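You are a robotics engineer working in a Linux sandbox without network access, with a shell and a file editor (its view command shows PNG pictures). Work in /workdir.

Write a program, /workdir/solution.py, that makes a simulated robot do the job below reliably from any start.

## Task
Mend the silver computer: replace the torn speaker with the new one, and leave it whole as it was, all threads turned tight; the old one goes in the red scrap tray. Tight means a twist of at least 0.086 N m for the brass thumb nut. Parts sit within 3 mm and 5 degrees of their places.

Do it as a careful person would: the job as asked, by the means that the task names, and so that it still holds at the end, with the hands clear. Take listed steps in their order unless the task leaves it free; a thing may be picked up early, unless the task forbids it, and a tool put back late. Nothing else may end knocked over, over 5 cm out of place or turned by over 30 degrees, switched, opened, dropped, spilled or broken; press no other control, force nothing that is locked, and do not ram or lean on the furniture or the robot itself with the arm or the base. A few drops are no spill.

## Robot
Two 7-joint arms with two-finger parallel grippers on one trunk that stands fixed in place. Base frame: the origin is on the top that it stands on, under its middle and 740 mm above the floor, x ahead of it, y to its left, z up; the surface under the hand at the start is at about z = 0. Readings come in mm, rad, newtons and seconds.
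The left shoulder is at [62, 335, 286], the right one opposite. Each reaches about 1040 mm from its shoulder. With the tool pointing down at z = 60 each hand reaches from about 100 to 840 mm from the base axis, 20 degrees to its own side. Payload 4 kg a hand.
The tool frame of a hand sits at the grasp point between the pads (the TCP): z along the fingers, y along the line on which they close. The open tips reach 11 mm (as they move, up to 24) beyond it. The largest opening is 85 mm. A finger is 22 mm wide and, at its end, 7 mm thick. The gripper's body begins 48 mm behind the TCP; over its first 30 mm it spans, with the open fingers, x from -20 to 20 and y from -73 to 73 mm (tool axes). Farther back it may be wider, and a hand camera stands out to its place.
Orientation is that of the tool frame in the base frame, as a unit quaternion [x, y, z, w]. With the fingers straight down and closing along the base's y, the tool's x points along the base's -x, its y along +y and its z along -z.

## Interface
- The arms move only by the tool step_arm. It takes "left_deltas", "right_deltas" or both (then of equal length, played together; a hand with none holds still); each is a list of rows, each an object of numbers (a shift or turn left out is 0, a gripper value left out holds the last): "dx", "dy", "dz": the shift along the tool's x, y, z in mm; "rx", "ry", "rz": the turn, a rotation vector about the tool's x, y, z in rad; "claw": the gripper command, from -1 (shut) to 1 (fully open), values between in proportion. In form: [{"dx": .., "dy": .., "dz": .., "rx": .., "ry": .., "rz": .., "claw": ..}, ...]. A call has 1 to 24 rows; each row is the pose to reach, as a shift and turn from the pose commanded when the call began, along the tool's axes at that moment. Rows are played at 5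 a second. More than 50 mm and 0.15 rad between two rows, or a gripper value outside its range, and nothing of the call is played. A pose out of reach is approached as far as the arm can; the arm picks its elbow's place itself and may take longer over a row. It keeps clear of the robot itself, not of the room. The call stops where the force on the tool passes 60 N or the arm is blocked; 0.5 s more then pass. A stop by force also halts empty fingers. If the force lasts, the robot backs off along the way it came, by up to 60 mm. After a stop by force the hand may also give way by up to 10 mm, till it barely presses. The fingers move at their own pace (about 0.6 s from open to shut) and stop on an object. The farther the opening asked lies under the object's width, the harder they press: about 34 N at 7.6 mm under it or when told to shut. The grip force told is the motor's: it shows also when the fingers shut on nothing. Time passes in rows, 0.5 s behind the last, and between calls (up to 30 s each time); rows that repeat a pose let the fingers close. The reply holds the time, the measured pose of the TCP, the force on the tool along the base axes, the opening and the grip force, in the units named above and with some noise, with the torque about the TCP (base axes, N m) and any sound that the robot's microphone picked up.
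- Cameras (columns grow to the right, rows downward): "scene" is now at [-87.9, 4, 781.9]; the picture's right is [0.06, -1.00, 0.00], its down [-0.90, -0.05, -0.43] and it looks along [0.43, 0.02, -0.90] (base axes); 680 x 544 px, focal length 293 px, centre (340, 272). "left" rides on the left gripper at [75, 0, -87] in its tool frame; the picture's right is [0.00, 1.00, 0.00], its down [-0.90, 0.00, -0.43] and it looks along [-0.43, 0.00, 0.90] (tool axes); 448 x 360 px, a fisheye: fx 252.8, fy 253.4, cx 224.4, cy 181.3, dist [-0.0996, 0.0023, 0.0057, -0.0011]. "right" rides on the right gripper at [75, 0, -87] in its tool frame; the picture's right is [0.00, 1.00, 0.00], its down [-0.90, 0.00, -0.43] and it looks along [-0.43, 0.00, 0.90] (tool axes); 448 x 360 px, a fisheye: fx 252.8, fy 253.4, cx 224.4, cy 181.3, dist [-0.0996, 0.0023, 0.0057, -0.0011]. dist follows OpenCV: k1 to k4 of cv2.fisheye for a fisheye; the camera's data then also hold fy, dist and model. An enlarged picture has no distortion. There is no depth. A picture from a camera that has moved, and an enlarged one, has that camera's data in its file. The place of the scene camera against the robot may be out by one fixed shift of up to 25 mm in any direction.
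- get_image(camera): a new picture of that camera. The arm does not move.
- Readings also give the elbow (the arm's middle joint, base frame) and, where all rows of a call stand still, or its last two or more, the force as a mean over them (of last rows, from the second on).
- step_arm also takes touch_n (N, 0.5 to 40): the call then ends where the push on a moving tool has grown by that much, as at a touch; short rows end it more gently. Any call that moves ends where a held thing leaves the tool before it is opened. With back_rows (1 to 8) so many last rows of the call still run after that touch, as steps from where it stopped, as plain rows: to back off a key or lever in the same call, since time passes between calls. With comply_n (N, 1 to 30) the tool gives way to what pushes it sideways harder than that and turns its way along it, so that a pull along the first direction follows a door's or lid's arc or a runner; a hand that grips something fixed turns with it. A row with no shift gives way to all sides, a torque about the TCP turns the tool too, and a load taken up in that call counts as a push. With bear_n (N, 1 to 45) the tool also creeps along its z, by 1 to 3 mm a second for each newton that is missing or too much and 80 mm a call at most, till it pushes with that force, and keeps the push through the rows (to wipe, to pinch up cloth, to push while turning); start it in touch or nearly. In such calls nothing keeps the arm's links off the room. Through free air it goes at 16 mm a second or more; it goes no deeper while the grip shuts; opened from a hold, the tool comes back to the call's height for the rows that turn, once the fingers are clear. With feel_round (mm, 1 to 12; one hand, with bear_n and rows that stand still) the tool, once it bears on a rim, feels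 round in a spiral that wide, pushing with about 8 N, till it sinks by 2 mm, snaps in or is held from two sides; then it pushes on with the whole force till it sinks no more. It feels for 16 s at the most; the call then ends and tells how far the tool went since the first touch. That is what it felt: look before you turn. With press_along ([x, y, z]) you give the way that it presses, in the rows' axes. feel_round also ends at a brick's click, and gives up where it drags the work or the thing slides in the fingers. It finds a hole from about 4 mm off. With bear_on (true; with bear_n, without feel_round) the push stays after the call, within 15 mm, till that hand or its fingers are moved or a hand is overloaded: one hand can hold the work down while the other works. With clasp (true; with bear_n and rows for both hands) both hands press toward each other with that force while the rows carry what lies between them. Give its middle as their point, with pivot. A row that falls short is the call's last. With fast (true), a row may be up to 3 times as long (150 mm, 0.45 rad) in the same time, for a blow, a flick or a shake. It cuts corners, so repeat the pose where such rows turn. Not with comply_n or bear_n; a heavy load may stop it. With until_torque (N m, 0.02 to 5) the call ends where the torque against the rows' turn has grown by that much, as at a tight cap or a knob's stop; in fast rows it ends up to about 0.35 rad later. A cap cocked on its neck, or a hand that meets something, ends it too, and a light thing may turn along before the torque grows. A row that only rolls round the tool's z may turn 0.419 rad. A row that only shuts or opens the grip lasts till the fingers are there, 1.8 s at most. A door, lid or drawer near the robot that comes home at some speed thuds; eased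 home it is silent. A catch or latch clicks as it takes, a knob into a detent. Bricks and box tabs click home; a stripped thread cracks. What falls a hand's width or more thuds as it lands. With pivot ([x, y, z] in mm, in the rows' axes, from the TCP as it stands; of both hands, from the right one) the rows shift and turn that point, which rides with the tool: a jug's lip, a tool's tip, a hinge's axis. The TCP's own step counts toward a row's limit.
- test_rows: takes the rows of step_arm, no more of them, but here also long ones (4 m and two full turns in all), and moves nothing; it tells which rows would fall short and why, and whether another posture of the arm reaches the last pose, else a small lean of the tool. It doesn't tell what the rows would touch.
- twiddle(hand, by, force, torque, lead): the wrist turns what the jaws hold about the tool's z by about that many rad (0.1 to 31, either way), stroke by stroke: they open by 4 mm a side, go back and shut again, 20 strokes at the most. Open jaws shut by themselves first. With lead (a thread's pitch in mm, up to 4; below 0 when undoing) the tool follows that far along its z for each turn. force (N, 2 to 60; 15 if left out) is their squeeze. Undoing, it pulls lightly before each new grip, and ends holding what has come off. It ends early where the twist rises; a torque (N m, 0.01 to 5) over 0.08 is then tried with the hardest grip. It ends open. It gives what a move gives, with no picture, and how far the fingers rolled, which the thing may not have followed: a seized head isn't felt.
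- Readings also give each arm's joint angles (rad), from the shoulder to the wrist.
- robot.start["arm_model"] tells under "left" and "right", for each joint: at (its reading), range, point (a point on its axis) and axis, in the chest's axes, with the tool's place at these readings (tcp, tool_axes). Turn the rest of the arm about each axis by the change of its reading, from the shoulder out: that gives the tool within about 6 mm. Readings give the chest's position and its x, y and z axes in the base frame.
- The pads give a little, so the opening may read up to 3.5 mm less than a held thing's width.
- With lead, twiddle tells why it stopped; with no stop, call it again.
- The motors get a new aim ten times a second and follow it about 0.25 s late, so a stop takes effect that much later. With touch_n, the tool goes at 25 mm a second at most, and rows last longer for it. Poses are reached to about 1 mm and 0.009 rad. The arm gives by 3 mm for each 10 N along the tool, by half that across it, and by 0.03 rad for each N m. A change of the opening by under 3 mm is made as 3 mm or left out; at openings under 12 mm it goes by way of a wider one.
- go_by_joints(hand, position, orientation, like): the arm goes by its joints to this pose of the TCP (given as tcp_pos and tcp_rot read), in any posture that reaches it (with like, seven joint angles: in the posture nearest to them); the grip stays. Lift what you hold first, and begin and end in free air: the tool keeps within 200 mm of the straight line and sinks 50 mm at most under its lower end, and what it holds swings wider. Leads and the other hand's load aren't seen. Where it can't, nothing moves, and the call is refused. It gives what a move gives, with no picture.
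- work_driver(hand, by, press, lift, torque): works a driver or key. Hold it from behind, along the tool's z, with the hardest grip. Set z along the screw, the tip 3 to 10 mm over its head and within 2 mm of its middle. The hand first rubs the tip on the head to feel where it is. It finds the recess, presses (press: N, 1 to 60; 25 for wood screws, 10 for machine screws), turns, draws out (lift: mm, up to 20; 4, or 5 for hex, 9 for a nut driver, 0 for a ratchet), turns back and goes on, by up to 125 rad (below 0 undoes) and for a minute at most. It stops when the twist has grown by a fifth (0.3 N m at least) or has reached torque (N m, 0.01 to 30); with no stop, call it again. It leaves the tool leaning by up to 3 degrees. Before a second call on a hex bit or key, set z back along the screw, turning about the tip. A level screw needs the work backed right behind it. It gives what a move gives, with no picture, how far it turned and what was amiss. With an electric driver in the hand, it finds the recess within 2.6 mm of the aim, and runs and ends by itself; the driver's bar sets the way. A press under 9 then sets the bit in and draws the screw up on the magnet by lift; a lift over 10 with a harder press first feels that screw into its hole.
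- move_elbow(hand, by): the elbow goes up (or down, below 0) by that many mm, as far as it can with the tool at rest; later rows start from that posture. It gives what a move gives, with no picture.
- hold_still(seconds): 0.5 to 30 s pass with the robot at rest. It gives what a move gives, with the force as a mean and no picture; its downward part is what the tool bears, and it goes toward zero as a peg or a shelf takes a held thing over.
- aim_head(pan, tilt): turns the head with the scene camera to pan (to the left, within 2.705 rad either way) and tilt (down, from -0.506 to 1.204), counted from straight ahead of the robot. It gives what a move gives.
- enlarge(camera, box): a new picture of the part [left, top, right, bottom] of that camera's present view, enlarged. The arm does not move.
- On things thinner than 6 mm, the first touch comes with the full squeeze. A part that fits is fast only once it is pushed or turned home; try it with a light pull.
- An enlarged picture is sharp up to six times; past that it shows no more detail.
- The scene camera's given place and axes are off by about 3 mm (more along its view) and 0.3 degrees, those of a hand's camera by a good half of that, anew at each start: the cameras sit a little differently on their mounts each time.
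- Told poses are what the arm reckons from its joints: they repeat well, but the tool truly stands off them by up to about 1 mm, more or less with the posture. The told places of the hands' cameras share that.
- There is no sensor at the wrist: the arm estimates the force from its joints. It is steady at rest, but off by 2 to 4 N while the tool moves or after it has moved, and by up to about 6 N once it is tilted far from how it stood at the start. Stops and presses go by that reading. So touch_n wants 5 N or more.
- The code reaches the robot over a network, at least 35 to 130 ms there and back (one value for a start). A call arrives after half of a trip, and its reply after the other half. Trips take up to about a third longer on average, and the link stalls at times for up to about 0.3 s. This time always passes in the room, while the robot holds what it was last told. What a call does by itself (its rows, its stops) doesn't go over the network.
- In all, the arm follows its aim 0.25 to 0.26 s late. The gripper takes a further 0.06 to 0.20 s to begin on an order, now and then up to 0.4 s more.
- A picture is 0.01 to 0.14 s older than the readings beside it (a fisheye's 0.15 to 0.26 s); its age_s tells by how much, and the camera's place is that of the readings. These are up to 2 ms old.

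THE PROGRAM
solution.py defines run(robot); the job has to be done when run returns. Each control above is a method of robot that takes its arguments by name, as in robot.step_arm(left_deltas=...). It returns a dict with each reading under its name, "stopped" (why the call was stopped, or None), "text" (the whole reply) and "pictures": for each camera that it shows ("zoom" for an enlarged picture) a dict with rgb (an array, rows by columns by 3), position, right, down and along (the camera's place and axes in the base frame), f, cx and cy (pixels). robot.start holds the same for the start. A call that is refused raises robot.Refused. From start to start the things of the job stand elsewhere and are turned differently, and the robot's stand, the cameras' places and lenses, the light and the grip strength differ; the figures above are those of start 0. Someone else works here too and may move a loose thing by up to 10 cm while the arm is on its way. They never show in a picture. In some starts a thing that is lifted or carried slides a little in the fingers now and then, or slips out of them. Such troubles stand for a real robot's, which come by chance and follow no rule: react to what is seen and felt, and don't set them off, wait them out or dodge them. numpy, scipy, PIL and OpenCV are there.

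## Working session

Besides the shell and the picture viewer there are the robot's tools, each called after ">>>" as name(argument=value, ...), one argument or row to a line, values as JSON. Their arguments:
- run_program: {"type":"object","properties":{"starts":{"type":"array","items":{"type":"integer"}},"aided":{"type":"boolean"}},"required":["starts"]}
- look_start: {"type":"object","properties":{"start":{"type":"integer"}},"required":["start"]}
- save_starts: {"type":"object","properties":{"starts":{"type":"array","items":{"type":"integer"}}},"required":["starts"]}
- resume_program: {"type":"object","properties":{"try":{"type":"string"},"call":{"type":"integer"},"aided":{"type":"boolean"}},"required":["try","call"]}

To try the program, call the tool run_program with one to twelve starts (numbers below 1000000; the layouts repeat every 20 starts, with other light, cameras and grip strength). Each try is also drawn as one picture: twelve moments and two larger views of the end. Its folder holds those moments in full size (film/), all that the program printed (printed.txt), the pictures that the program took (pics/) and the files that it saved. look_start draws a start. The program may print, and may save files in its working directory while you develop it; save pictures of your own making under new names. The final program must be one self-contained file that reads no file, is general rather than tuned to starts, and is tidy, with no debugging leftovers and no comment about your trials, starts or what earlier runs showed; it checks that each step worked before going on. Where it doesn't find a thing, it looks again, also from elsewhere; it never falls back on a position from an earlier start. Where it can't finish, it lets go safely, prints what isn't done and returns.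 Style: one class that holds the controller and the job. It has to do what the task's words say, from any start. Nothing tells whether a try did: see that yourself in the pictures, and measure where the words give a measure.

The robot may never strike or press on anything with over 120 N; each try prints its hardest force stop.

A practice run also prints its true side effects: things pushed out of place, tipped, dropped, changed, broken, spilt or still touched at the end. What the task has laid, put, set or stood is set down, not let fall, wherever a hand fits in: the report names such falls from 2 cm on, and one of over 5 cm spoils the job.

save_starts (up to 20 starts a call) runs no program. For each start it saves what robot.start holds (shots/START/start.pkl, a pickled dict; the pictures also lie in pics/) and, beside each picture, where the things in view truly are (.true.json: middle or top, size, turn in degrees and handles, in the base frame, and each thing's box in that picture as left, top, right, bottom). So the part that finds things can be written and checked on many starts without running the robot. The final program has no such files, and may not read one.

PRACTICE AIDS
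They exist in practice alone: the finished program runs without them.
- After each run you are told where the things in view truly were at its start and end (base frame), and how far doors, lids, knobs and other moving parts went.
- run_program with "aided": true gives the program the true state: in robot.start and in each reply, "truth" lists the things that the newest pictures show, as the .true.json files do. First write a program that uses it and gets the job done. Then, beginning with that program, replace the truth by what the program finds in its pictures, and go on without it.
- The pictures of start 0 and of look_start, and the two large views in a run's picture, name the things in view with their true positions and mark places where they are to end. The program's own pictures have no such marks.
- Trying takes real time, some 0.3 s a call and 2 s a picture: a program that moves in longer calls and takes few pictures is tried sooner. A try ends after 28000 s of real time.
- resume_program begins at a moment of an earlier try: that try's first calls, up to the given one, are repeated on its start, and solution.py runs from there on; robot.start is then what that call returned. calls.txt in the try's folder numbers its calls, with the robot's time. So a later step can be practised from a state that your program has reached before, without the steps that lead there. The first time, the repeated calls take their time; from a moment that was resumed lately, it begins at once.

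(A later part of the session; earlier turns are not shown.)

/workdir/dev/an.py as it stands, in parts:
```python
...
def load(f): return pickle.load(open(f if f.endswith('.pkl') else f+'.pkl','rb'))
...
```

>>> run_program(
  starts=[123,125,128,130,131,132,134,137,140,144],
  aided=true,
)

```text
start 123: the program ran to its end; ended at 1034 s after 423 calls; force stops 0; side effects: none; picture: runs/035_start123/film.png
truly, at the start (base frame, mm): new speaker middle [213.0, -72.0, 14.0], turned -125.0 degrees; speaker bracket middle [251.0, 180.0, 30.0], turned -90.0 degrees; brass thumb nut middle [203.0, 180.0, 33.0], turned -90.0 degrees; brass thumb nut middle [299.0, 180.0, 33.0], turned -90.0 degrees; green speaker guard middle [266.0, 111.0, 23.0], turned -90.0 degrees; white speaker link middle [287.0, 233.0, 30.0], turned -90.0 degrees; torn speaker middle [252.0, 165.0, 20.0], turned -90.0 degrees; red scrap tray top [436.0, -91.0, 12.0], turned -90.0 degrees; red scrap tray middle [436.0, -91.0, 18.0], turned -90.0 degrees; speaker leaflet middle [629.0, 231.0, 133.0], turned -90.0 degrees; silver computer middle [309.0, 239.0, 22.0], turned -90.0 degrees; repair work board middle [351.0, 209.0, 4.0], turned -90.0 degrees
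truly, at the end (base frame, mm): new speaker middle [253.0, 165.0, 20.0], turned -90.0 degrees; speaker bracket middle [251.0, 180.0, 30.0], turned -90.0 degrees; brass thumb nut middle [203.0, 180.0, 33.0], turned 78.0 degrees; brass thumb nut middle [299.0, 180.0, 33.0], turned 135.0 degrees; green speaker guard middle [266.0, 111.0, 23.0], turned -90.0 degrees; white speaker link middle [287.0, 233.0, 30.0], turned -90.0 degrees; torn speaker middle [431.0, -90.0, 18.0], turned -90.0 degrees; red scrap tray top [436.0, -91.0, 12.0], turned -90.0 degrees; red scrap tray middle [436.0, -91.0, 18.0], turned -90.0 degrees; purple cloth middle [375.0, 760.0, 14.0], its own corners [[257.0, 811.0, 12.0], [280.0, 702.0, 1.0], [426.0, 662.0, 1.0], [464.0, 871.0, 1.0]], 34% lying open; silver computer middle [309.0, 239.0, 22.0], turned -90.0 degrees
Trouble: the bracket was dropped on purpose.
Trouble: the bracket was dropped on purpose.
Trouble: the bracket had to be dragged clear.
Trouble: the new speaker was dropped on purpose.
Trouble: the new speaker was dropped on purpose.
The speaker is replaced.
calls 423 real 1554

start 125: the program ran to its end; ended at 1006 s after 389 calls; force stops 0; side effects: none; picture: runs/035_start125/film.png
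truly, at the start (base frame, mm): new speaker middle [249.0, -177.0, 14.0], turned -71.0 degrees; speaker bracket middle [251.0, 80.0, 30.0], turned -90.0 degrees; brass thumb nut middle [203.0, 80.0, 33.0], turned -90.0 degrees; brass thumb nut middle [299.0, 80.0, 33.0], turned -90.0 degrees; green speaker guard middle [266.0, 11.0, 23.0], turned -90.0 degrees; white speaker link middle [287.0, 133.0, 30.0], turned -90.0 degrees; torn speaker middle [253.0, 65.0, 20.0], turned -90.0 degrees; red scrap tray top [436.0, -191.0, 12.0], turned -90.0 degrees; speaker leaflet middle [623.0, 106.0, 133.0], turned -90.0 degrees; silver computer middle [309.0, 139.0, 22.0], turned -90.0 degrees; repair work board middle [351.0, 109.0, 4.0], turned -90.0 degrees; red scrap tray middle [436.0, -191.0, 18.0], turned -90.0 degrees
truly, at the end (base frame, mm): new speaker middle [254.0, 64.0, 20.0], turned -90.0 degrees; speaker bracket middle [251.0, 79.0, 30.0], turned -90.0 degrees; brass thumb nut middle [204.0, 80.0, 33.0], turned 86.0 degrees; brass thumb nut middle [300.0, 80.0, 33.0], turned 162.0 degrees; green speaker guard middle [267.0, 11.0, 23.0], turned -90.0 degrees; white speaker link middle [288.0, 133.0, 30.0], turned -90.0 degrees; torn speaker middle [431.0, -189.0, 18.0], turned -90.0 degrees; red scrap tray top [436.0, -191.0, 12.0], turned -90.0 degrees; red scrap tray middle [436.0, -191.0, 18.0], turned -90.0 degrees; purple cloth middle [375.0, 660.0, 14.0], its own corners [[257.0, 711.0, 12.0], [280.0, 602.0, 1.0], [426.0, 562.0, 1.0], [464.0, 771.0, 1.0]], 34% lying open; speaker leaflet middle [623.0, 106.0, 133.0], turned -90.0 degrees
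Trouble: the bracket was dropped on purpose.
Trouble: the torn speaker was dropped on purpose.
Trouble: the new speaker was dropped on purpose.
Trouble: the guard was dropped on purpose.
The speaker is replaced.
calls 389 real 1519

start 128: the program ran to its end; ended at 1140 s after 447 calls; force stops 0; side effects: none; picture: runs/035_start128/film.png
truly, at the start (base frame, mm): new speaker middle [241.0, -181.0, 14.0], turned -11.0 degrees; speaker bracket middle [251.0, 130.0, 30.0], turned -90.0 degrees; brass thumb nut middle [203.0, 130.0, 33.0], turned -90.0 degrees; brass thumb nut middle [299.0, 130.0, 33.0], turned -90.0 degrees; green speaker guard middle [266.0, 61.0, 23.0], turned -90.0 degrees; white speaker link middle [287.0, 183.0, 30.0], turned -90.0 degrees; torn speaker middle [253.0, 115.0, 20.0], turned -90.0 degrees; red scrap tray top [436.0, -141.0, 12.0], turned -90.0 degrees; speaker leaflet middle [617.0, 170.0, 133.0], turned -90.0 degrees; silver computer middle [309.0, 189.0, 22.0], turned -90.0 degrees; red scrap tray middle [436.0, -141.0, 18.0], turned -90.0 degrees; repair work board middle [351.0, 159.0, 4.0], turned -90.0 degrees
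truly, at the end (base frame, mm): new speaker middle [254.0, 114.0, 20.0], turned -90.0 degrees; speaker bracket middle [252.0, 129.0, 30.0], turned -90.0 degrees; brass thumb nut middle [300.0, 130.0, 33.0], turned 127.0 degrees; green speaker guard middle [267.0, 61.0, 23.0], turned -90.0 degrees; white speaker link middle [288.0, 183.0, 30.0], turned -90.0 degrees; torn speaker middle [431.0, -139.0, 18.0], turned -89.0 degrees; red scrap tray top [436.0, -141.0, 12.0], turned -90.0 degrees; red scrap tray middle [436.0, -141.0, 18.0], turned -90.0 degrees; purple cloth middle [375.0, 710.0, 14.0], its own corners [[257.0, 761.0, 12.0], [280.0, 652.0, 1.0], [426.0, 612.0, 1.0], [464.0, 821.0, 1.0]], 34% lying open
Trouble: the link was dropped on purpose.
Trouble: the bracket was dropped on purpose.
Trouble: the torn speaker was dropped on purpose.
Trouble: the new speaker was dropped on purpose.
Trouble: the guard was dropped on purpose.
Trouble: the link was dropped on purpose.
The speaker is replaced.
calls 447 real 1605

start 130: the program ran to its end; ended at 1151 s after 422 calls; force stops 0; side effects: none; picture: runs/035_start130/film.png
truly, at the start (base frame, mm): new speaker middle [221.0, -160.0, 14.0], turned -17.0 degrees; speaker bracket middle [251.0, 130.0, 30.0], turned -90.0 degrees; brass thumb nut middle [203.0, 130.0, 33.0], turned -90.0 degrees; brass thumb nut middle [299.0, 130.0, 33.0], turned -90.0 degrees; green speaker guard middle [266.0, 61.0, 23.0], turned -90.0 degrees; white speaker link middle [287.0, 183.0, 30.0], turned -90.0 degrees; torn speaker middle [253.0, 115.0, 20.0], turned -90.0 degrees; red scrap tray top [436.0, -141.0, 12.0], turned -90.0 degrees; silver computer middle [309.0, 189.0, 22.0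], turned -90.0 degrees; speaker leaflet middle [627.0, 190.0, 133.0], turned -89.0 degrees; repair work board middle [351.0, 159.0, 4.0], turned -90.0 degrees; red scrap tray middle [436.0, -141.0, 18.0], turned -90.0 degrees
truly, at the end (base frame, mm): new speaker middle [254.0, 114.0, 20.0], turned -90.0 degrees; speaker bracket middle [251.0, 130.0, 30.0], turned -90.0 degrees; brass thumb nut middle [203.0, 130.0, 33.0], turned 77.0 degrees; brass thumb nut middle [299.0, 130.0, 33.0], turned 145.0 degrees; green speaker guard middle [266.0, 61.0, 23.0], turned -90.0 degrees; white speaker link middle [287.0, 183.0, 30.0], turned -90.0 degrees; torn speaker middle [431.0, -140.0, 18.0], turned -90.0 degrees; red scrap tray top [436.0, -141.0, 12.0], turned -90.0 degrees; red scrap tray middle [436.0, -141.0, 18.0], turned -90.0 degrees; purple cloth middle [375.0, 710.0, 14.0], its own corners [[257.0, 761.0, 12.0], [280.0, 652.0, 1.0], [426.0, 612.0, 1.0], [464.0, 821.0, 1.0]], 34% lying open
Trouble: the near thumb nut was dropped on purpose.
Trouble: the bracket was dropped on purpose.
Trouble: the fingers did not close on the bracket.
Trouble: the bracket was dropped on purpose.
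Trouble: the torn speaker was dropped on purpose.
The speaker is replaced.
calls 422 real 1627

start 131: the program ran to its end; ended at 1709 s after 517 calls; force stops 0; side effects: none; picture: runs/035_start131/film.png
truly, at the start (base frame, mm): new speaker middle [213.0, -89.0, 14.0], turned -85.0 degrees; speaker bracket middle [201.0, 180.0, 30.0], turned -90.0 degrees; brass thumb nut middle [153.0, 180.0, 33.0], turned -90.0 degrees; brass thumb nut middle [249.0, 180.0, 33.0], turned -90.0 degrees; green speaker guard middle [216.0, 111.0, 23.0], turned -90.0 degrees; white speaker link middle [237.0, 233.0, 30.0], turned -90.0 degrees; torn speaker middle [203.0, 165.0, 20.0], turned -90.0 degrees; red scrap tray top [386.0, -91.0, 12.0], turned -90.0 degrees; red scrap tray middle [386.0, -91.0, 18.0], turned -90.0 degrees; repair work board middle [301.0, 209.0, 4.0], turned -90.0 degrees; speaker leaflet middle [570.0, 224.0, 133.0], turned -90.0 degrees; silver computer middle [259.0, 239.0, 22.0], turned -90.0 degrees
truly, at the end (base frame, mm): new speaker middle [204.0, 164.0, 20.0], turned -90.0 degrees; speaker bracket middle [201.0, 179.0, 30.0], turned -90.0 degrees; brass thumb nut middle [153.0, 180.0, 33.0], turned 82.0 degrees; brass thumb nut middle [249.0, 180.0, 33.0], turned 145.0 degrees; green speaker guard middle [217.0, 111.0, 23.0], turned -90.0 degrees; white speaker link middle [268.0, 181.0, 36.0], turned -86.0 degrees; torn speaker middle [381.0, -90.0, 18.0], turned -89.0 degrees; red scrap tray top [386.0, -91.0, 12.0], turned -90.0 degrees; red scrap tray middle [386.0, -91.0, 18.0], turned -90.0 degrees; purple cloth middle [325.0, 760.0, 14.0], its own corners [[208.0, 811.0, 12.0], [230.0, 701.0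, 1.0], [376.0, 662.0, 1.0], [414.0, 871.0, 1.0]], 34% lying open; speaker leaflet middle [570.0, 224.0, 133.0], turned -90.0 degrees
Trouble: the bracket was dropped on purpose.
Trouble: the bracket is not where it was.
Trouble: the bracket was dropped on purpose.
Trouble: the torn speaker was dropped on purpose.
Trouble: the torn speaker was dropped on purpose.
Trouble: the new speaker was dropped on purpose.
Trouble: the new speaker was dropped on purpose.
Trouble: the link was dropped on purpose.
Trouble: the fingers did not close on the link.
Trouble: the right hand did not get where it was to go.
Trouble: the right hand did not get where it was to go.
Trouble: the right hand did not get where it was to go.
Trouble: the right hand did not get where it was to go.
Trouble: the right hand did not get where it was to go.
Trouble: the right hand did not get where it was to go.
Trouble: the right hand did not get where it was to go.
Trouble: the right hand did not get where it was to go.
Trouble: the right hand did not get where it was to go.
Trouble: the right hand did not get where it was to go.
Trouble: the right hand did not get where it was to go.
Trouble: the right hand did not get where it was to go.
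Trouble: the right hand did not get where it was to go.
Trouble: the right hand did not get where it was to go.
Trouble: the right hand did not get where it was to go.
Trouble: the right hand did not get where it was to go.
Trouble: the right hand did not get where it was to go.
Trouble: the right hand did not get where it was to go.
Trouble: the right hand did not get where it was to go.
Trouble: the right hand did not get where it was to go.
Trouble: the right hand did not get where it was to go.
Trouble: the right hand did not get where it was to go.
Not done: fit the link.
calls 517 real 2280

start 132: the program ran to its end; ended at 1088 s after 424 calls; force stops 0; side effects: none; picture: runs/035_start132/film.png
truly, at the start (base frame, mm): new speaker middle [151.0, -143.0, 14.0], turned 62.0 degrees; speaker bracket middle [201.0, 130.0, 30.0], turned -90.0 degrees; brass thumb nut middle [153.0, 130.0, 33.0], turned -90.0 degrees; brass thumb nut middle [249.0, 130.0, 33.0], turned -90.0 degrees; green speaker guard middle [216.0, 61.0, 23.0], turned -90.0 degrees; white speaker link middle [237.0, 183.0, 30.0], turned -90.0 degrees; torn speaker middle [203.0, 115.0, 20.0], turned -90.0 degrees; red scrap tray top [386.0, -141.0, 12.0], turned -90.0 degrees; speaker leaflet middle [567.0, 170.0, 133.0], turned -90.0 degrees; red scrap tray middle [386.0, -141.0, 18.0], turned -90.0 degrees; silver computer middle [259.0, 189.0, 22.0], turned -90.0 degrees; repair work board middle [301.0, 159.0, 4.0], turned -90.0 degrees
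truly, at the end (base frame, mm): new speaker middle [203.0, 115.0, 20.0], turned -90.0 degrees; speaker bracket middle [201.0, 130.0, 30.0], turned -90.0 degrees; brass thumb nut middle [153.0, 131.0, 33.0], turned 88.0 degrees; brass thumb nut middle [249.0, 131.0, 33.0], turned 160.0 degrees; green speaker guard middle [216.0, 62.0, 23.0], turned -90.0 degrees; white speaker link middle [237.0, 184.0, 30.0], turned -90.0 degrees; torn speaker middle [381.0, -140.0, 18.0], turned -90.0 degrees; red scrap tray top [386.0, -141.0, 12.0], turned -90.0 degrees; red scrap tray middle [386.0, -141.0, 18.0], turned -90.0 degrees; purple cloth middle [325.0, 710.0, 14.0], its own corners [[208.0, 761.0, 12.0], [230.0, 651.0, 1.0], [376.0, 612.0, 1.0], [414.0, 821.0, 1.0]], 34% lying open; speaker leaflet middle [567.0, 170.0, 133.0], turned -90.0 degrees
Trouble: the bracket was dropped on purpose.
Trouble: the torn speaker was dropped on purpose.
Trouble: the torn speaker was dropped on purpose.
Trouble: the new speaker was dropped on purpose.
Trouble: the new speaker was dropped on purpose.
The speaker is replaced.
calls 424 real 1489

start 134: the program ran to its end; ended at 1059 s after 405 calls; force stops 0; side effects: none; picture: runs/035_start134/film.png
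truly, at the start (base frame, mm): new speaker middle [227.0, -157.0, 14.0], turned -43.0 degrees; speaker bracket middle [251.0, 130.0, 30.0], turned -90.0 degrees; brass thumb nut middle [203.0, 130.0, 33.0], turned -90.0 degrees; brass thumb nut middle [299.0, 130.0, 33.0], turned -90.0 degrees; green speaker guard middle [266.0, 61.0, 23.0], turned -90.0 degrees; white speaker link middle [287.0, 183.0, 30.0], turned -90.0 degrees; torn speaker middle [253.0, 115.0, 20.0], turned -90.0 degrees; red scrap tray top [436.0, -141.0, 12.0], turned -90.0 degrees; red scrap tray middle [436.0, -141.0, 18.0], turned -90.0 degrees; silver computer middle [309.0, 189.0, 22.0], turned -90.0 degrees; speaker leaflet middle [620.0, 179.0, 133.0], turned -91.0 degrees; repair work board middle [351.0, 159.0, 4.0], turned -90.0 degrees
truly, at the end (base frame, mm): new speaker middle [253.0, 114.0, 20.0], turned -90.0 degrees; speaker bracket middle [251.0, 130.0, 30.0], turned -90.0 degrees; brass thumb nut middle [203.0, 130.0, 33.0], turned 81.0 degrees; brass thumb nut middle [299.0, 130.0, 33.0], turned -172.0 degrees; green speaker guard middle [266.0, 61.0, 23.0], turned -90.0 degrees; white speaker link middle [287.0, 183.0, 30.0], turned -91.0 degrees; torn speaker middle [431.0, -140.0, 18.0], turned -89.0 degrees; red scrap tray top [436.0, -141.0, 12.0], turned -90.0 degrees; red scrap tray middle [436.0, -141.0, 18.0], turned -90.0 degrees; purple cloth middle [375.0, 710.0, 14.0], its own corners [[258.0, 761.0, 12.0], [280.0, 651.0, 1.0], [426.0, 612.0, 1.0], [464.0, 821.0, 1.0]], 34% lying open
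Trouble: the link slipped out of the fingers.
Trouble: the bracket was dropped on purpose.
Trouble: the torn speaker was dropped on purpose.
Trouble: the torn speaker was dropped on purpose.
Trouble: the far thumb nut was dropped on purpose.
The speaker is replaced.
calls 405 real 1577

start 137: the program ran to its end; ended at 2582 s after 1031 calls; force stops 0; side effects: none; picture: runs/035_start137/film.png
truly, at the start (base frame, mm): new speaker middle [222.0, -111.0, 14.0], turned 18.0 degrees; speaker bracket middle [251.0, 180.0, 30.0], turned -90.0 degrees; brass thumb nut middle [203.0, 180.0, 33.0], turned -90.0 degrees; brass thumb nut middle [299.0, 180.0, 33.0], turned -90.0 degrees; green speaker guard middle [266.0, 111.0, 23.0], turned -90.0 degrees; white speaker link middle [287.0, 233.0, 30.0], turned -90.0 degrees; torn speaker middle [252.0, 165.0, 20.0], turned -90.0 degrees; red scrap tray top [436.0, -91.0, 12.0], turned -90.0 degrees; red scrap tray middle [436.0, -91.0, 18.0], turned -90.0 degrees; speaker leaflet middle [617.0, 220.0, 133.0], turned -90.0 degrees; silver computer middle [309.0, 239.0, 22.0], turned -90.0 degrees; repair work board middle [351.0, 209.0, 4.0], turned -90.0 degrees; purple cloth middle [375.0, 760.0, 14.0], its own corners [[257.0, 811.0, 12.0], [280.0, 702.0, 1.0], [426.0, 662.0, 1.0], [464.0, 871.0, 1.0]], 34% lying open
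truly, at the end (base frame, mm): new speaker middle [253.0, 164.0, 20.0], turned -89.0 degrees; speaker bracket middle [550.0, -370.0, 7.0], turned 86.0 degrees; brass thumb nut middle [451.0, -295.0, 5.0], turned -157.0 degrees; brass thumb nut middle [451.0, -249.0, 5.0], turned -157.0 degrees; green speaker guard middle [587.0, -228.0, 6.0], turned -90.0 degrees; white speaker link middle [506.0, -251.0, 4.0], turned -90.0 degrees; torn speaker middle [436.0, -90.0, 18.0], turned -90.0 degrees; red scrap tray top [435.0, -91.0, 12.0], turned -90.0 degrees; red scrap tray middle [435.0, -91.0, 18.0], turned -90.0 degrees; purple cloth middle [375.0, 760.0, 14.0], its own corners [[257.0, 811.0, 12.0], [280.0, 702.0, 1.0], [426.0, 662.0, 1.0], [464.0, 871.0, 1.0]], 34% lying open; silver computer middle [310.0, 239.0, 22.0], turned -90.0 degrees
Trouble: the guard slipped out of the fingers.
Trouble: the bracket was dropped on purpose.
Trouble: the bracket was dropped on purpose.
Trouble: the torn speaker slipped out of the fingers.
Trouble: the torn speaker was dropped on purpose.
Trouble: the torn speaker was dropped on purpose.
Trouble: the bracket slipped out of the fingers.
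Trouble: the bracket could not be found.
Trouble: the bracket could not be found.
Trouble: the bracket could not be found.
Trouble: the bracket could not be found.
Trouble: the bracket could not be found.
Trouble: the right hand was stopped on its way.
Trouble: the bracket could not be found.
Trouble: the bracket could not be found.
Trouble: the bracket could not be found.
Trouble: the bracket could not be found.
Trouble: the bracket could not be found.
Trouble: the bracket could not be found.
Trouble: the bracket could not be found.
Trouble: the bracket could not be found.
Trouble: the bracket could not be found.
Trouble: the bracket could not be found.
Trouble: the bracket could not be found.
Trouble: the bracket could not be found.
Trouble: the bracket could not be found.
Trouble: the bracket could not be found.
Trouble: the bracket could not be found.
Trouble: the bracket could not be found.
Trouble: the bracket could not be found.
Not done: fit the bracket; fit the near thumb nut; tighten the near thumb nut; fit the far thumb nut; tighten the far thumb nut; fit the guard; fit the link.
calls 1031 real 3238

start 140: the program ran to its end; ended at 1092 s after 452 calls; force stops 0; side effects: none; picture: runs/035_start140/film.png
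truly, at the start (base frame, mm): new speaker middle [220.0, -143.0, 14.0], turned -144.0 degrees; speaker bracket middle [251.0, 130.0, 30.0], turned -90.0 degrees; brass thumb nut middle [203.0, 130.0, 33.0], turned -90.0 degrees; brass thumb nut middle [299.0, 130.0, 33.0], turned -90.0 degrees; green speaker guard middle [266.0, 61.0, 23.0], turned -90.0 degrees; white speaker link middle [287.0, 183.0, 30.0], turned -90.0 degrees; torn speaker middle [253.0, 115.0, 20.0], turned -90.0 degrees; red scrap tray top [436.0, -141.0, 12.0], turned -90.0 degrees; red scrap tray middle [436.0, -141.0, 18.0], turned -90.0 degrees; speaker leaflet middle [630.0, 207.0, 133.0], turned -90.0 degrees; silver computer middle [309.0, 189.0, 22.0], turned -90.0 degrees; repair work board middle [351.0, 159.0, 4.0], turned -90.0 degrees
truly, at the end (base frame, mm): new speaker middle [253.0, 115.0, 20.0], turned -90.0 degrees; speaker bracket middle [251.0, 130.0, 30.0], turned -90.0 degrees; green speaker guard middle [266.0, 62.0, 23.0], turned -90.0 degrees; white speaker link middle [287.0, 184.0, 30.0], turned -90.0 degrees; torn speaker middle [430.0, -139.0, 18.0], turned -89.0 degrees; red scrap tray top [436.0, -141.0, 12.0], turned -90.0 degrees; red scrap tray middle [436.0, -141.0, 18.0], turned -90.0 degrees; purple cloth middle [375.0, 710.0, 14.0], its own corners [[258.0, 761.0, 12.0], [280.0, 651.0, 1.0], [426.0, 612.0, 1.0], [464.0, 821.0, 1.0]], 34% lying open
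Trouble: the near thumb nut slipped out of the fingers.
Trouble: the fingers did not close on the bracket.
Trouble: the bracket was dropped on purpose.
Trouble: the torn speaker was dropped on purpose.
Trouble: the new speaker was dropped on purpose.
Trouble: the new speaker was dropped on purpose.
The speaker is replaced.
calls 452 real 1516

start 144: the program ran to its end; ended at 1108 s after 435 calls; force stops 0; side effects: none; picture: runs/035_start144/film.png
truly, at the start (base frame, mm): new speaker middle [153.0, -98.0, 14.0], turned -74.0 degrees; speaker bracket middle [201.0, 180.0, 30.0], turned -90.0 degrees; brass thumb nut middle [153.0, 180.0, 33.0], turned -90.0 degrees; brass thumb nut middle [249.0, 180.0, 33.0], turned -90.0 degrees; green speaker guard middle [216.0, 111.0, 23.0], turned -90.0 degrees; white speaker link middle [237.0, 233.0, 30.0], turned -90.0 degrees; torn speaker middle [202.0, 165.0, 20.0], turned -90.0 degrees; red scrap tray top [386.0, -91.0, 12.0], turned -90.0 degrees; speaker leaflet middle [575.0, 246.0, 133.0], turned -88.0 degrees; red scrap tray middle [386.0, -91.0, 18.0], turned -90.0 degrees; repair work board middle [301.0, 209.0, 4.0], turned -90.0 degrees; silver computer middle [259.0, 239.0, 22.0], turned -90.0 degrees
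truly, at the end (base frame, mm): new speaker middle [205.0, 164.0, 20.0], turned -90.0 degrees; speaker bracket middle [203.0, 179.0, 30.0], turned -90.0 degrees; brass thumb nut middle [250.0, 179.0, 33.0], turned 141.0 degrees; green speaker guard middle [218.0, 110.0, 23.0], turned -90.0 degrees; white speaker link middle [238.0, 232.0, 30.0], turned -90.0 degrees; torn speaker middle [381.0, -89.0, 18.0], turned -89.0 degrees; red scrap tray top [386.0, -91.0, 12.0], turned -90.0 degrees; red scrap tray middle [386.0, -91.0, 18.0], turned -90.0 degrees; purple cloth middle [325.0, 760.0, 14.0], its own corners [[207.0, 811.0, 12.0], [230.0, 702.0, 1.0], [376.0, 662.0, 1.0], [414.0, 871.0, 1.0]], 34% lying open; speaker leaflet middle [575.0, 246.0, 133.0], turned -88.0 degrees
Trouble: the torn speaker was dropped on purpose.
Trouble: the new speaker is not where it was.
Trouble: the new speaker was dropped on purpose.
Trouble: the bracket was dropped on purpose.
The speaker is replaced.
calls 435 real 1538
```

```bash
cd /workdir; cp src/e_job.py /tmp/e_job_029.py; grep -n "twidd" runs/035_start134/log.txt | cut -c1-420; echo; for d in runs/035_*; do echo $d; grep -h twidd $d/log.txt | sed 's/.*fingers rolled: //; s/|stopped.*/ S/; s/|strokes: /\//' | tr '\n' ';'; echo; done; cat dev/ll.sh
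```

```text
352: 288  646.6     twidd hand=right by=14 lead=0.7 force=18 torque=0.14 (203.5,130.2,56.7 y79.0 t0.6) F [-0.4, -0.7, 0.7] o 22.1 sw-22 ey-35 J94,44,34,100,-33,46,-145 fingers rolled: 13.998|strokes: 6
353: 289  714.4     twidd hand=right by=14 lead=0.7 force=18 torque=0.14 (203.5,129.9,55.5 y176.7 t1.1) F [-0.6, 1.0, 2.1] o 22.1 sw-3 ey-65 J77,41,6,99,-7,39,-70 fingers rolled: 13.998|strokes: 6
354: 290  743.6     twidd hand=right by=14 lead=0.7 force=18 torque=0.14 (203.2,129.7,54.9 y157.2 t0.8) F [0.4, -0.7, 1.8] o 22.1 sw-7 ey-58 J81,41,12,99,-12,40,-85 fingers rolled: 3.927|strokes: 4|stopped: the twist at the wrist rose to the torque asked for
355: 291  754.9     twidd hand=right by=14 lead=0.7 force=18 torque=0.14 (203.1,129.8,54.8 y148.7 t0.7) F [-1.1, -0.3, 0.7] o 22.1 sw-9 ey-55 J82,41,14,99,-14,41,-92 fingers rolled: 0.035|strokes: 2|stopped: the twist at the wrist rose to the torque asked for
427: 352  946.5     twidd hand=right by=14 lead=0.7 force=18 torque=0.14 (299.0,129.9,54.6 y79.8 t0.2) F [0.2, 0.5, 0.8] o 22.4 sw-33 ey-0 J88,51,45,92,-42,55,-129 fingers rolled: 6.109|strokes: 6|stopped: the twist at the wrist rose to the torque asked for
428: 353  957.9     twidd hand=right by=14 lead=0.7 force=18 torque=0.14 (298.9,129.9,54.3 y72.8 t0.2) F [0.1, -1.2, 0.2] o 23.1 sw-34 ey2 J89,52,46,92,-43,56,-135 fingers rolled: 0.0|strokes: 2|stopped: the twist at the wrist rose to the torque asked for

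runs/035_start123
12.392/6 S;0.227/2 S;6.842/7 S;0.035/2 S;
runs/035_start125
13.212/6 S;0.035/2 S;13.998/5;13.998/6;5.341/4 S;0.035/2 S;
runs/035_start128
8.657/5 S;0.035/2 S;13.998/5;13.561/6;1.222/3 S;0.017/2 S;
runs/035_start130
8.657/5 S;0.035/2 S;13.998/6;13.998/6;2.81/7 S;0.035/2 S;
runs/035_start131
13.998/6;13.998/6;3.316/3 S;0.035/2 S;13.998/5;13.998/6;5.725/5 S;0.035/2 S;
runs/035_start132
13.998/5;13.998/6;7.33/5 S;0.035/2 S;6.58/6 S;0.035/2 S;
runs/035_start134
13.998/6;13.998/6;3.927/4 S;0.035/2 S;6.109/6 S;0.0/2 S;
runs/035_start137

runs/035_start140
12.217/5;1.885/3 S;0.035/2 S;6.754/6 S;0.035/2 S;
runs/035_start144
13.998/6;11.711/6 S;0.017/2 S;6.58/6 S;0.017/2 S;
#!/bin/bash
# ll.sh run from to [width]: compact log with grips and lowers
awk -v a=${2:-0} -v b=${3:-9999} '$1>=a && $1<=b' /workdir/runs/$1/log.txt | grep -v "cpu\|enlar\|move_" | awk '/     step_/{ if ($0 ~ /_d(e)?=1 /) { match($0,/ o [0-9.]+/); print $1, "grip", substr($0,RSTART,RLENGTH)} ; next} {print}' | sed 's/TRUE (\([^,]*\),\([^,]*\),[^)]*)/T(\1,\2)/; s/ *\([0-9]*\) *[0-9.]* /\1 /; s/RuntimeError//; s/seen //; s/match //; s/thumb //' | cut -c1-${4:-150}
```

```bash
cd /workdir; n=$(grep -n "DROP link" runs/035_start131/log.txt | head -1 | cut -d: -f1); sed -n "$n,$((n+48))p" runs/035_start131/log.txt | cut -c1-260
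```

```text
 390 1111.8 DROP link (249.3,206.5,73.0 y-89.9 t0.1)
 391 1116.0     step_ right_d=18 (237.8,233.9,72.5 y-90.0 t0.5) F [-0.5, -0.9, -1.0] o 40.0 sw-31 ey18 J91,55,39,72,-34,64,40 
 392 1117.3     step_ right_d=1 (237.7,233.8,72.9 y-90.0 t0.1) F [-0.7, -0.5, -1.3] o 42.8 sw-30 ey17 J91,55,39,73,-35,64,41 
 392 1117.3 !!!!! RuntimeError('the link was dropped on purpose')
 393 1119.1     step_ right_d=6 (203.3,248.0,170.8 y-90.2 t0.2) F [1.2, 0.0, -2.9] o 85.2 sw-31 ey-9 J95,49,42,65,-31,76,34 
 395 1120.9     step_ right_d=6 (272.2,178.0,169.6 y-90.2 t0.3) F [0.8, 1.1, -2.2] o 85.2 sw-29 ey-37 J89,44,42,77,-30,70,45 
 396 1120.9 v64 sight link TOPPLED (187.9,192.1,8.1 y0.7 t0.0) seen 1.00 match 0.83 TRUE (268.0,181.0,25.0 y4.0 t0.0) tilt 29 ERR -80.1 11.1 -23.9 -3.3
 396 1120.9       cpu 20.6
 396 1120.9   hold right (-0.0,11.0,30.5 y-90.0 t0.0) 31.6 misses 0 crowd 12
 397 1143.6     step_ right_d=7 (187.9,203.0,72.7 y-89.4 t0.2) F [-1.1, -0.1, -0.7] o 41.7 sw-28 ey-6 J97,50,38,84,-34,58,40 
 398 1143.6 v65 spot link TOPPLED (188.5,191.8,8.1 y0.2 t0.0) seen 1.00 match 0.77 TRUE (268.0,181.0,25.0 y4.0 t0.0) tilt 29 ERR -79.5 10.8 -23.9 -3.8
 399 1145.3     step_ right_d=5 touch_n=8 (188.2,203.4,50.3 y-89.7 t0.1) F [1.8, -0.2, -0.4] o 41.7 sw-29 ey4 J97,52,38,85,-36,56,41 
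 400 1147.0     step_ right_d=8 touch_n=6 (188.4,202.7,47.7 y-89.8 t0.2) F [0.9, -1.5, 1.1] o 41.7 sw-29 ey5 J97,52,38,85,-36,55,41 stopped in row 6 (right hand): TOUCH now lies on the row's line, as far along as the tool got
 400 1147.0   lower gap 9.1 off [-0.1 -0.1]
 401 1147.7     step_ right_d=1 (188.8,202.7,49.7 y-89.8 t0.2) F [1.6, -1.3, -1.3] o 42.0 sw-29 ey4 J97,52,38,85,-36,56,41 
 402 1148.7     step_ right_d=1 (188.8,202.7,49.7 y-89.8 t0.2) F [1.6, -1.3, -1.3] o 24.0 sw-29 ey4 J97,52,38,85,-36,56,41 
 403 1149.7     step_ right_d=1 (188.7,202.8,50.9 y-89.8 t0.2) F [1.4, -1.7, -1.7] o 42.0 sw-29 ey3 J97,52,38,85,-36,56,41 
 403 1149.7 !!!!! RuntimeError('the fingers did not close on the link')
 404 1151.2     step_ right_d=5 touch_n=15 (189.2,202.7,72.8 y-89.8 t0.2) F [0.1, -1.2, -1.6] o 42.0 sw-28 ey-6 J98,50,39,84,-35,58,40 
 405 1153.0     step_ right_d=6 (203.1,247.7,170.4 y-89.8 t0.2) F [0.7, -1.7, -0.5] o 85.2 sw-31 ey-10 J95,49,41,65,-31,76,34 
 407 1154.8     step_ right_d=6 (272.2,178.1,169.1 y-90.2 t0.0) F [-0.1, -0.5, -0.8] o 85.2 sw-29 ey-36 J90,44,42,77,-30,70,45 
 408 1154.8 v67 sight link TOPPLED (182.6,192.1,8.0 y-0.5 t0.0) seen 1.00 match 0.84 TRUE (268.0,181.0,25.0 y4.0 t0.0) tilt 29 ERR -85.4 11.1 -24.0 -4.5
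 408 1154.8       cpu 21.5
 408 1154.8 v67 sight scrap tray NOT FOUND TRUE (386.0,-91.0,8.0 y-0.0 t0.0) tilt 0 ERR -0.2 0.9 -0.2 -0.1
 408 1154.8       cpu 0.6
 409 1178.8     step_ right_d=8 (186.3,288.8,169.6 y-90.2 t0.2) F [-0.1, -1.6, -1.1] o 85.2 sw-32 ey13 J94,54,41,54,-32,81,28 right hand out of reach, approached as far as the arm can: row 5 (row 5: the arm would meet the other arm; short by 5.0 mm and 0.0 rad
 409 1178.8 !!!!! RuntimeError('the right hand did not get where it was to go')
 410 1180.2     step_ right_d=4 (203.1,247.6,170.6 y-89.7 t0.0) F [-0.6, 0.6, -2.3] o 85.2 sw-31 ey-9 J95,49,42,65,-31,76,34 
 412 1182.0     step_ right_d=6 (273.0,177.9,170.5 y-89.7 t0.2) F [0.5, 0.3, -2.0] o 85.2 sw-28 ey-38 J89,43,41,77,-29,70,44 
 413 1182.0 v69 sight link UPENDED (185.5,192.9,-6.6 y0.4 t1.0) seen 1.00 match 0.84 TRUE (268.0,181.0,25.0 y4.0 t0.0) tilt 29 ERR -82.5 11.9 -38.6 -3.6
 413 1182.0       cpu 19.6
 413 1182.0 v69 sight scrap tray NOT FOUND TRUE (386.0,-91.0,8.0 y-0.0 t0.0) tilt 0 ERR -0.2 0.9 -0.2 -0.1
 413 1182.0       cpu 0.6
 414 1203.8     step_ right_d=8 (186.1,289.8,168.7 y-89.7 t0.3) F [0.8, -1.1, 0.6] o 85.2 sw-33 ey14 J94,54,41,53,-32,82,29 right hand out of reach, approached as far as the arm can: row 5 (row 5: the arm would meet the other arm; short by 4.0 mm and 0.0 rad)
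 414 1203.8 !!!!! RuntimeError('the right hand did not get where it was to go')
 415 1205.1     step_ right_d=4 (202.0,247.1,170.8 y-90.2 t0.3) F [-1.8, -0.4, -0.5] o 85.2 sw-31 ey-11 J95,49,41,66,-31,76,33 
 417 1207.0     step_ right_d=6 (272.8,177.8,170.0 y-90.2 t0.3) F [-1.1, 0.0, -1.0] o 85.2 sw-29 ey-38 J89,43,42,77,-30,70,45 
 418 1207.0 v71 sight link TOPPLED (182.7,192.3,8.1 y0.0 t0.0) seen 1.00 match 0.83 TRUE (268.0,181.0,25.0 y4.0 t0.0) tilt 29 ERR -85.3 11.3 -23.9 -4.0
 418 1207.0       cpu 20.1
 418 1207.0 v71 sight scrap tray NOT FOUND TRUE (386.0,-91.0,8.0 y-0.0 t0.0) tilt 0 ERR -0.2 0.9 -0.2 -0.1
 418 1207.0       cpu 0.6
 419 1230.1     step_ right_d=8 (185.5,289.8,171.0 y-90.2 t0.3) F [-0.2, -2.0, -1.0] o 85.2 sw-32 ey12 J94,54,40,54,-32,81,28 right hand out of reach, approached as far as the arm can: row 5 (row 5: the arm would meet the other arm; short by 4.0 mm and 0.0 rad
 419 1230.1 !!!!! RuntimeError('the right hand did not get where it was to go')
 420 1232.2     step_ right_d=4 (203.2,248.4,169.1 y-90.2 t0.3) F [1.3, -1.1, -1.9] o 85.2 sw-31 ey-9 J95,49,42,65,-31,76,33 
 422 1234.1     step_ right_d=6 (272.5,178.2,170.6 y-90.2 t0.2) F [0.0, 0.4, -1.5] o 85.2 sw-29 ey-35 J90,44,43,77,-30,71,45 
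 423 1234.1 v73 sight link TOPPLED (188.3,192.2,8.2 y1.0 t0.0) seen 1.00 match 0.81 TRUE (268.0,181.0,25.0 y4.0 t0.0) tilt 29 ERR -79.7 11.2 -23.8 -3.0
 423 1234.1       cpu 19.4
 423 1234.1 v73 sight scrap tray NOT FOUND TRUE (386.0,-91.0,8.0 y-0.0 t0.0) tilt 0 ERR -0.2 0.9 -0.2 -0.1
 423 1234.1       cpu 0.6
```

```bash
cd /workdir; n=$(grep -n "bracket slipped" runs/035_start137/log.txt | head -1 | cut -d: -f1); sed -n "$((n-16)),$((n+16))p" runs/035_start137/log.txt | cut -c1-260; grep -n -B3 "stopped on its way" runs/035_start137/log.txt | cut -c1-420
```

```text
 297  609.8   lower gap -0.3 off [-0.4  0.3]
 298  611.2     step_ right_d=1 (269.8,120.2,43.4 y-90.2 t0.3) F [1.4, -0.8, -0.1] o 53.6 sw-30 ey-8 J90,49,42,96,-41,50,59 
 299  613.2     step_ right_d=7 touch_n=15 (269.7,119.7,73.5 y-90.2 t0.5) F [-1.3, 0.7, -1.7] o 53.6 sw-30 ey-21 J91,47,43,95,-38,54,56 
 300  613.2 v50 spot new speaker (255.0,162.4,14.7 y-0.0 t0.3) seen 0.93 match 0.76 TRUE (253.0,164.0,15.0 y1.0 t0.0) tilt 0 ERR 2.0 -1.6 -0.3 -1.0
 300  613.2 v50 spot computer (253.3,178.1,-0.4 y-0.1 t0.3) seen 0.64 match 0.92 TRUE (252.0,180.0,0.0 y-0.0 t0.0) tilt 0 ERR 1.3 -1.9 -0.4 -0.1
 300  613.2 ===== fit bracket real 880
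 300  613.2   hold right (0.0,0.0,26.8 y-180.0 t0.0) 12.8 misses 0 crowd 0
 301  617.7     step_ right_d=19 (547.8,-302.4,72.7 y-179.9 t0.4) F [-1.4, 0.2, -0.5] o 23.6 sw-45 ey-127 J38,53,61,97,-52,63,40 
 302  617.7 v51 spot bracket (547.8,-302.3,-0.3 y0.0 t0.0) seen 1.00 match 0.94 TRUE (548.0,-301.0,0.0 y-0.0 t0.0) tilt 0 ERR -0.2 -1.3 -0.3 0.0
 303  619.7     step_ right_d=7 touch_n=8 (547.6,-302.6,38.6 y-179.9 t0.3) F [-0.1, 0.1, -0.1] o 23.6 sw-44 ey-128 J37,56,58,99,-55,58,42 
 304  622.0     step_ right_d=9 touch_n=6 (547.9,-302.3,26.5 y-179.9 t0.3) F [1.5, 0.2, 0.5] o 23.6 sw-44 ey-128 J36,57,56,99,-56,57,43 
 304  622.0   lower gap -0.0 off [0.1 0. ]
 305  623.2     step_ right_d=1 (547.8,-302.3,27.4 y-179.9 t0.3) F [0.6, 0.1, 1.3] o 12.8 sw-44 ey-128 J36,57,56,99,-56,57,43 
 306  625.0     step_ right_d=6 touch_n=25 (548.0,-302.6,35.4 y-179.9 t0.3) F [0.9, -0.3, -2.8] o 12.8 sw-45 ey-126 J37,56,58,99,-56,58,43 
 307  627.2     step_ right_d=8 touch_n=15 (547.9,-301.6,73.3 y-179.8 t0.3) F [-0.6, 0.3, -0.5] o 0.0 sw-44 ey-130 J38,53,60,98,-52,61,40 stopped in row 8 (right hand): the held thing left the tool; the commanded pose is now the measured one
 308  628.3     step_ right_d=1 (547.9,-301.7,73.1 y-179.8 t0.3) F [-0.7, 0.3, -0.5] o 24.0 sw-44 ey-130 J38,53,60,98,-52,61,40 
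 308  628.3 !!!!! RuntimeError('the bracket slipped out of the fingers')
 309  631.9     step_ right_d=15 (513.0,-225.1,170.4 y-90.1 t0.3) F [0.4, -1.5, -0.5] o 85.2 sw-25 ey-175 J42,34,45,96,-27,62,101 
 311  633.7     step_ right_d=6 (583.5,-294.6,169.0 y-90.1 t0.2) F [-0.3, 1.2, 1.4] o 85.2 sw-28 ey-203 J28,41,44,83,-29,68,109 
 312  633.7 v53 sight bracket NOT FOUND TRUE (550.0,-370.0,0.0 y176.0 t0.0) tilt 95 ERR -2.0 68.4 43.1 4.2
 312  633.7       cpu 8.0
 313  643.5     step_ right_d=6 (526.1,-214.3,170.6 y-90.2 t0.2) F [-0.5, -1.6, -1.5] o 85.2 sw-26 ey-170 J42,36,45,93,-28,63,100 
 315  645.3     step_ right_d=6 (596.2,-284.8,169.9 y-90.2 t0.2) F [-0.5, 0.0, -1.4] o 85.2 sw-29 ey-201 J28,42,43,80,-30,69,108 
 316  645.3 v55 sight bracket NOT FOUND TRUE (550.0,-370.0,0.0 y176.0 t0.0) tilt 95 ERR -2.0 68.4 43.1 4.2
 316  645.3       cpu 8.7
 317  656.8     step_ right_d=11 (346.9,-225.2,170.0 y-90.2 t0.2) F [-0.3, -1.7, -0.6] o 85.2 sw-13 ey-238 J63,14,52,125,-15,47,88 
 319  658.6     step_ right_d=6 (417.1,-294.3,169.6 y-90.2 t0.0) F [-1.1, 0.1, -0.5] o 85.2 sw-19 ey-224 J44,22,51,116,-21,52,108 
 320  658.6 v57 sight bracket NOT FOUND TRUE (550.0,-370.0,0.0 y176.0 t0.0) tilt 95 ERR -2.0 68.4 43.1 4.2
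 320  658.6       cpu 7.6
 321  668.8     step_ right_d=10 (415.4,-74.6,170.1 y-90.0 t0.2) F [-1.6, -0.3, -1.5] o 85.2 sw-24 ey-130 J67,31,47,102,-26,59,80 
 323  670.6     step_ right_d=6 (486.2,-144.0,170.1 y-90.2 t0.0) F [-0.3, 0.2, -2.7] o 85.2 sw-26 ey-144 J53,34,46,96,-27,62,91 
 324  670.6 v59 sight bracket NOT FOUND TRUE (550.0,-370.0,0.0 y176.0 t0.0) tilt 95 ERR -2.0 68.4 43.1 4.2
 324  670.6       cpu 5.5
552- 480 1084.4   hold right (0.0,0.0,26.8 y-180.0 t0.0) 12.8 misses 0 crowd 0
553- 481 1095.0     step_ right_d=19 (495.0,-335.5,111.6 y-151.7 t14.3) F [-0.6, -1.1, -0.5] o 23.6 sw-37 ey-212 J24,46,53,96,-43,74,72 the right forearm leant on something, up to 26 N|stops so far: 1|stopped in row 13 (right hand): the arm was blocked; the commanded pose is now the measured one
554- 482 1097.0     move_ hand=right by=300 (494.1,-333.0,111.1 y-151.7 t14.4) F [-0.6, -0.3, -2.2] o 23.6 sw-9 ey-323 J3,38,16,95,-21,62,52 right hand out of reach, approached as far as the arm can: row 1|the right forearm leant on something, up to 27 N|stops so far: 1
555: 482 1097.0 !!!!! RuntimeError('the right hand was stopped on its way')
```

```bash
cd /workdir; for f in runs/0[123]*/log.txt; do awk -v f=$f '/slipped out of/{p=$0; sub(/.*the /,"",p); want=1; name=$0; sub(/.*Error\(.the /,"",name); sub(/ slipped.*/,"",name); at=prev; next} /left the tool/{match($0,/\([-0-9.]+,[-0-9.]+,[-0-9.]+/); prev=substr($0,RSTART,RLENGTH)} want&&/sight/&&index($0,name){match($0,/TRUE.*ERR/); print f, name, at, substr($0,RSTART,RLENGTH-3); want=0}' $f; done | sed 's/runs\///; s/\/log.txt//' | sort -k2,3
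```

```text
022_start27 bracket (355.1,-112.8,72.7 TRUE (307.0,-62.0,7.0 y19.0 t0.0) tilt 15 
019_start6 bracket (447.6,-132.4,74.1 TRUE (421.0,-88.0,12.0 y-1.0 t0.0) tilt 10 
019_start6 bracket (510.4,-211.0,72.9 TRUE (539.0,-251.0,9.0 y176.0 t0.0) tilt 12 
019_start4 bracket (539.9,-280.0,72.6 TRUE (540.0,-280.0,0.0 y-0.0 t0.0) tilt 0 
035_start137 bracket (547.9,-301.6,73.3 TRUE (550.0,-370.0,0.0 y176.0 t0.0) tilt 95 
021_start6 far thumb nut (454.2,-202.4,74.1 TRUE (470.0,-203.0,12.0 y7.0 t0.0) tilt 180 
025_start44 far thumb nut (302.9,-102.3,72.7 TRUE (323.0,-120.0,8.0 y-41.0 t0.0) tilt 180 
025_start58 far thumb nut (399.9,-235.0,72.8 TRUE (376.0,-186.0,12.0 y68.0 t0.0) tilt 180 
025_start58 far thumb nut (453.4,-351.2,55.9 TRUE (453.0,-351.0,0.0 y64.0 t0.0) tilt 180 
026_start73 far thumb nut (500.8,-302.3,47.4 TRUE (500.0,-304.0,0.0 y-67.0 t0.0) tilt 0 
026_start76 far thumb nut (423.1,-312.2,72.7 TRUE (422.0,-312.0,0.0 y-61.0 t0.0) tilt 0 
027_start81 guard (514.1,-257.1,73.5 TRUE (524.0,-211.0,0.0 y-11.0 t0.0) tilt 180 
027_start81 guard (535.9,-250.8,41.5 TRUE (535.0,-281.0,0.0 y-0.0 t0.0) tilt 180 
026_start76 guard (553.9,-184.1,72.2 TRUE (511.0,-147.0,0.0 y-0.0 t0.0) tilt 21 
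022_start22 guard (586.1,-214.8,72.1 TRUE (581.0,-230.0,0.0 y1.0 t0.0) tilt 0 
035_start137 guard (589.4,-209.1,35.8 TRUE (585.0,-228.0,0.0 y1.0 t0.0) tilt 0 
026_start76 link (344.6,-139.1,73.3 TRUE (360.0,-142.0,8.0 y-95.0 t0.0) tilt 90 
022_start30 link (463.3,-136.7,74.1 TRUE (438.0,-89.0,12.0 y10.0 t0.0) tilt 0 
028_start83 link (504.8,-252.9,72.8 TRUE (504.0,-250.0,0.0 y2.0 t0.0) tilt 0 
022_start27 link (505.0,-301.4,73.2 TRUE (483.0,-264.0,0.0 y-0.0 t0.0) tilt 0 
035_start134 link (505.8,-303.2,73.8 TRUE (501.0,-289.0,0.0 y1.0 t0.0) tilt 0 
025_start46 link (511.4,-227.3,71.5 TRUE (457.0,-171.0,12.0 y1.0 t0.0) tilt 180 
023_start46 link (526.6,-250.7,73.6 TRUE (539.0,-196.0,0.0 y-0.0 t0.0) tilt 90 
035_start140 near thumb nut (438.9,-319.9,72.0 TRUE (410.0,-340.0,0.0 y-68.0 t0.0) tilt 0 
022_start27 new speaker (212.3,14.2,72.7 TRUE (256.0,-2.0,3.0 y-86.0 t0.0) tilt 25 
022_start27 new speaker (215.9,72.7,72.6 TRUE (209.0,118.0,14.0 y7.0 t0.0) tilt 9 
019_start5 torn speaker (443.9,-232.4,73.5 TRUE (437.0,-190.0,12.0 y13.0 t0.0) tilt 0 
022_start22 torn speaker (344.1,-39.8,72.7 TRUE (287.0,60.0,17.0 y4.0 t0.0) tilt 6 
035_start137 torn speaker (268.9,120.9,54.6 TRUE (253.0,164.0,15.0 y-0.0 t0.0) tilt 0 
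```

```bash
cd /workdir; cat dev/tk.py; rm -f pics/m1.png; python3 - <<'E'
import pickle,cv2,numpy as np
t=[]
for n in (51,52,53,55):
    v=pickle.load(open(f'runs/035_start137/v{n:03d}.pkl','rb')); t.append(cv2.resize(v['picture']['rgb'][...,::-1],None,fx=1.5,fy=1.5,interpolation=cv2.INTER_CUBIC))
    if n==53: print([x for x in v['truth'] if 'bracket' in x['name']])
cv2.imwrite('pics/m1.png',np.vstack([np.hstack(t[:2]),np.hstack(t[2:])]))
E
```

```text
import sys,pickle,glob,json,time
from PIL import Image
def source(*names): return ''.join(open(f'/workdir/src/{n}.py').read() for n in names)
exec(source('a_head','b_geo','c_things','d_vis','e_job'))
NOM=np.eye(4); NOM[:3,:3]=Rotation.from_matrix(np.array([[0,1,0],[-.9023,0,-.4312],[-.4312,0,.9023]]).T).as_matrix(); NOM[:3,3]=[75,0,-87.3]
def loadv(f,mount=None,hand='right'):
    p=pickle.load(open('/workdir/runs/'+f+'.pkl','rb')); tool=camera_of(p)@inv(NOM)
    if mount is None: mount=rigid((-1.6,1.55,0))@NOM
    v=make_view(p,tool@mount,tool,p['readings'][hand+'_opening']); v.name=f; return v
def draw(v,items,k=2,mask=True):
    im=cv2.resize(v.picture['rgb'],None,fx=k,fy=k,interpolation=cv2.INTER_CUBIC); im=(255*(im/255.)**0.7).astype(np.uint8)
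    if mask:
        c,_=cv2.findContours(cv2.resize(v.hidden,None,fx=k,fy=k,interpolation=0),cv2.RETR_LIST,cv2.CHAIN_APPROX_SIMPLE); cv2.drawContours(im,c,-1,(255,0,255),1)
    for shape,pose in items:
        e=measure(v,shape,pose,0.6); uv=(project(v,e.points)+.5)*k
        for i,(u,w) in enumerate(uv):
            if e.in_sight[i]: cv2.circle(im,(int(u),int(w)),1,(0,255,255) if e.found[i] and abs(e.gap[i])<0.1+1.5*e.noise[i] else (255,40,0),-1)
    cv2.putText(im,getattr(v,'name',''),(4,12),0,0.45,(255,255,0),1)
    return im
def tile(ims, cols, out='/workdir/pics/m1.png'):
    w=max(i.shape[1] for i in ims); h=max(i.shape[0] for i in ims)
    W=np.zeros((h*((len(ims)+cols-1)//cols),w*cols,3),np.uint8)
    for k,i in enumerate(ims): W[(k//cols)*h:(k//cols)*h+i.shape[0],(k%cols)*w:(k%cols)*w+i.shape[1]]=i
    Image.fromarray(W).save(out)
def fmt(p): return f'({p[0,3]:.2f},{p[1,3]:.2f},{p[2,3]:.2f} yaw {yaw_of(p):.2f} tilt {tilt_of(p):.2f})'
def lv(run,n):
    p=pickle.load(open(f'/workdir/runs/{run}/v{n:03d}.pkl','rb')); v=make_view(p['picture'],p['camera'],p['tool'],p['opening']); v.truth=p['truth']; v.name=f'{run} v{n}'; return v
def fits(run):
    out=[]; f=open(f'/workdir/runs/{run}/fits.pkl','rb')
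    while True:
        try: out.append(pickle.load(f))
        except EOFError: return out
class R0: start=pickle.load(open('/workdir/shots/6/start.pkl','rb'))
def job(): return SpeakerRepair(R0)
[{'name': 'speaker bracket', 'centre': [550.0, -370.0, 7.0], 'size': [14.0, 110.0, 9.0], 'yaw': 86.0, 'tilt': 95, 'foot_top_z': [0.0, 14.0]}]
```

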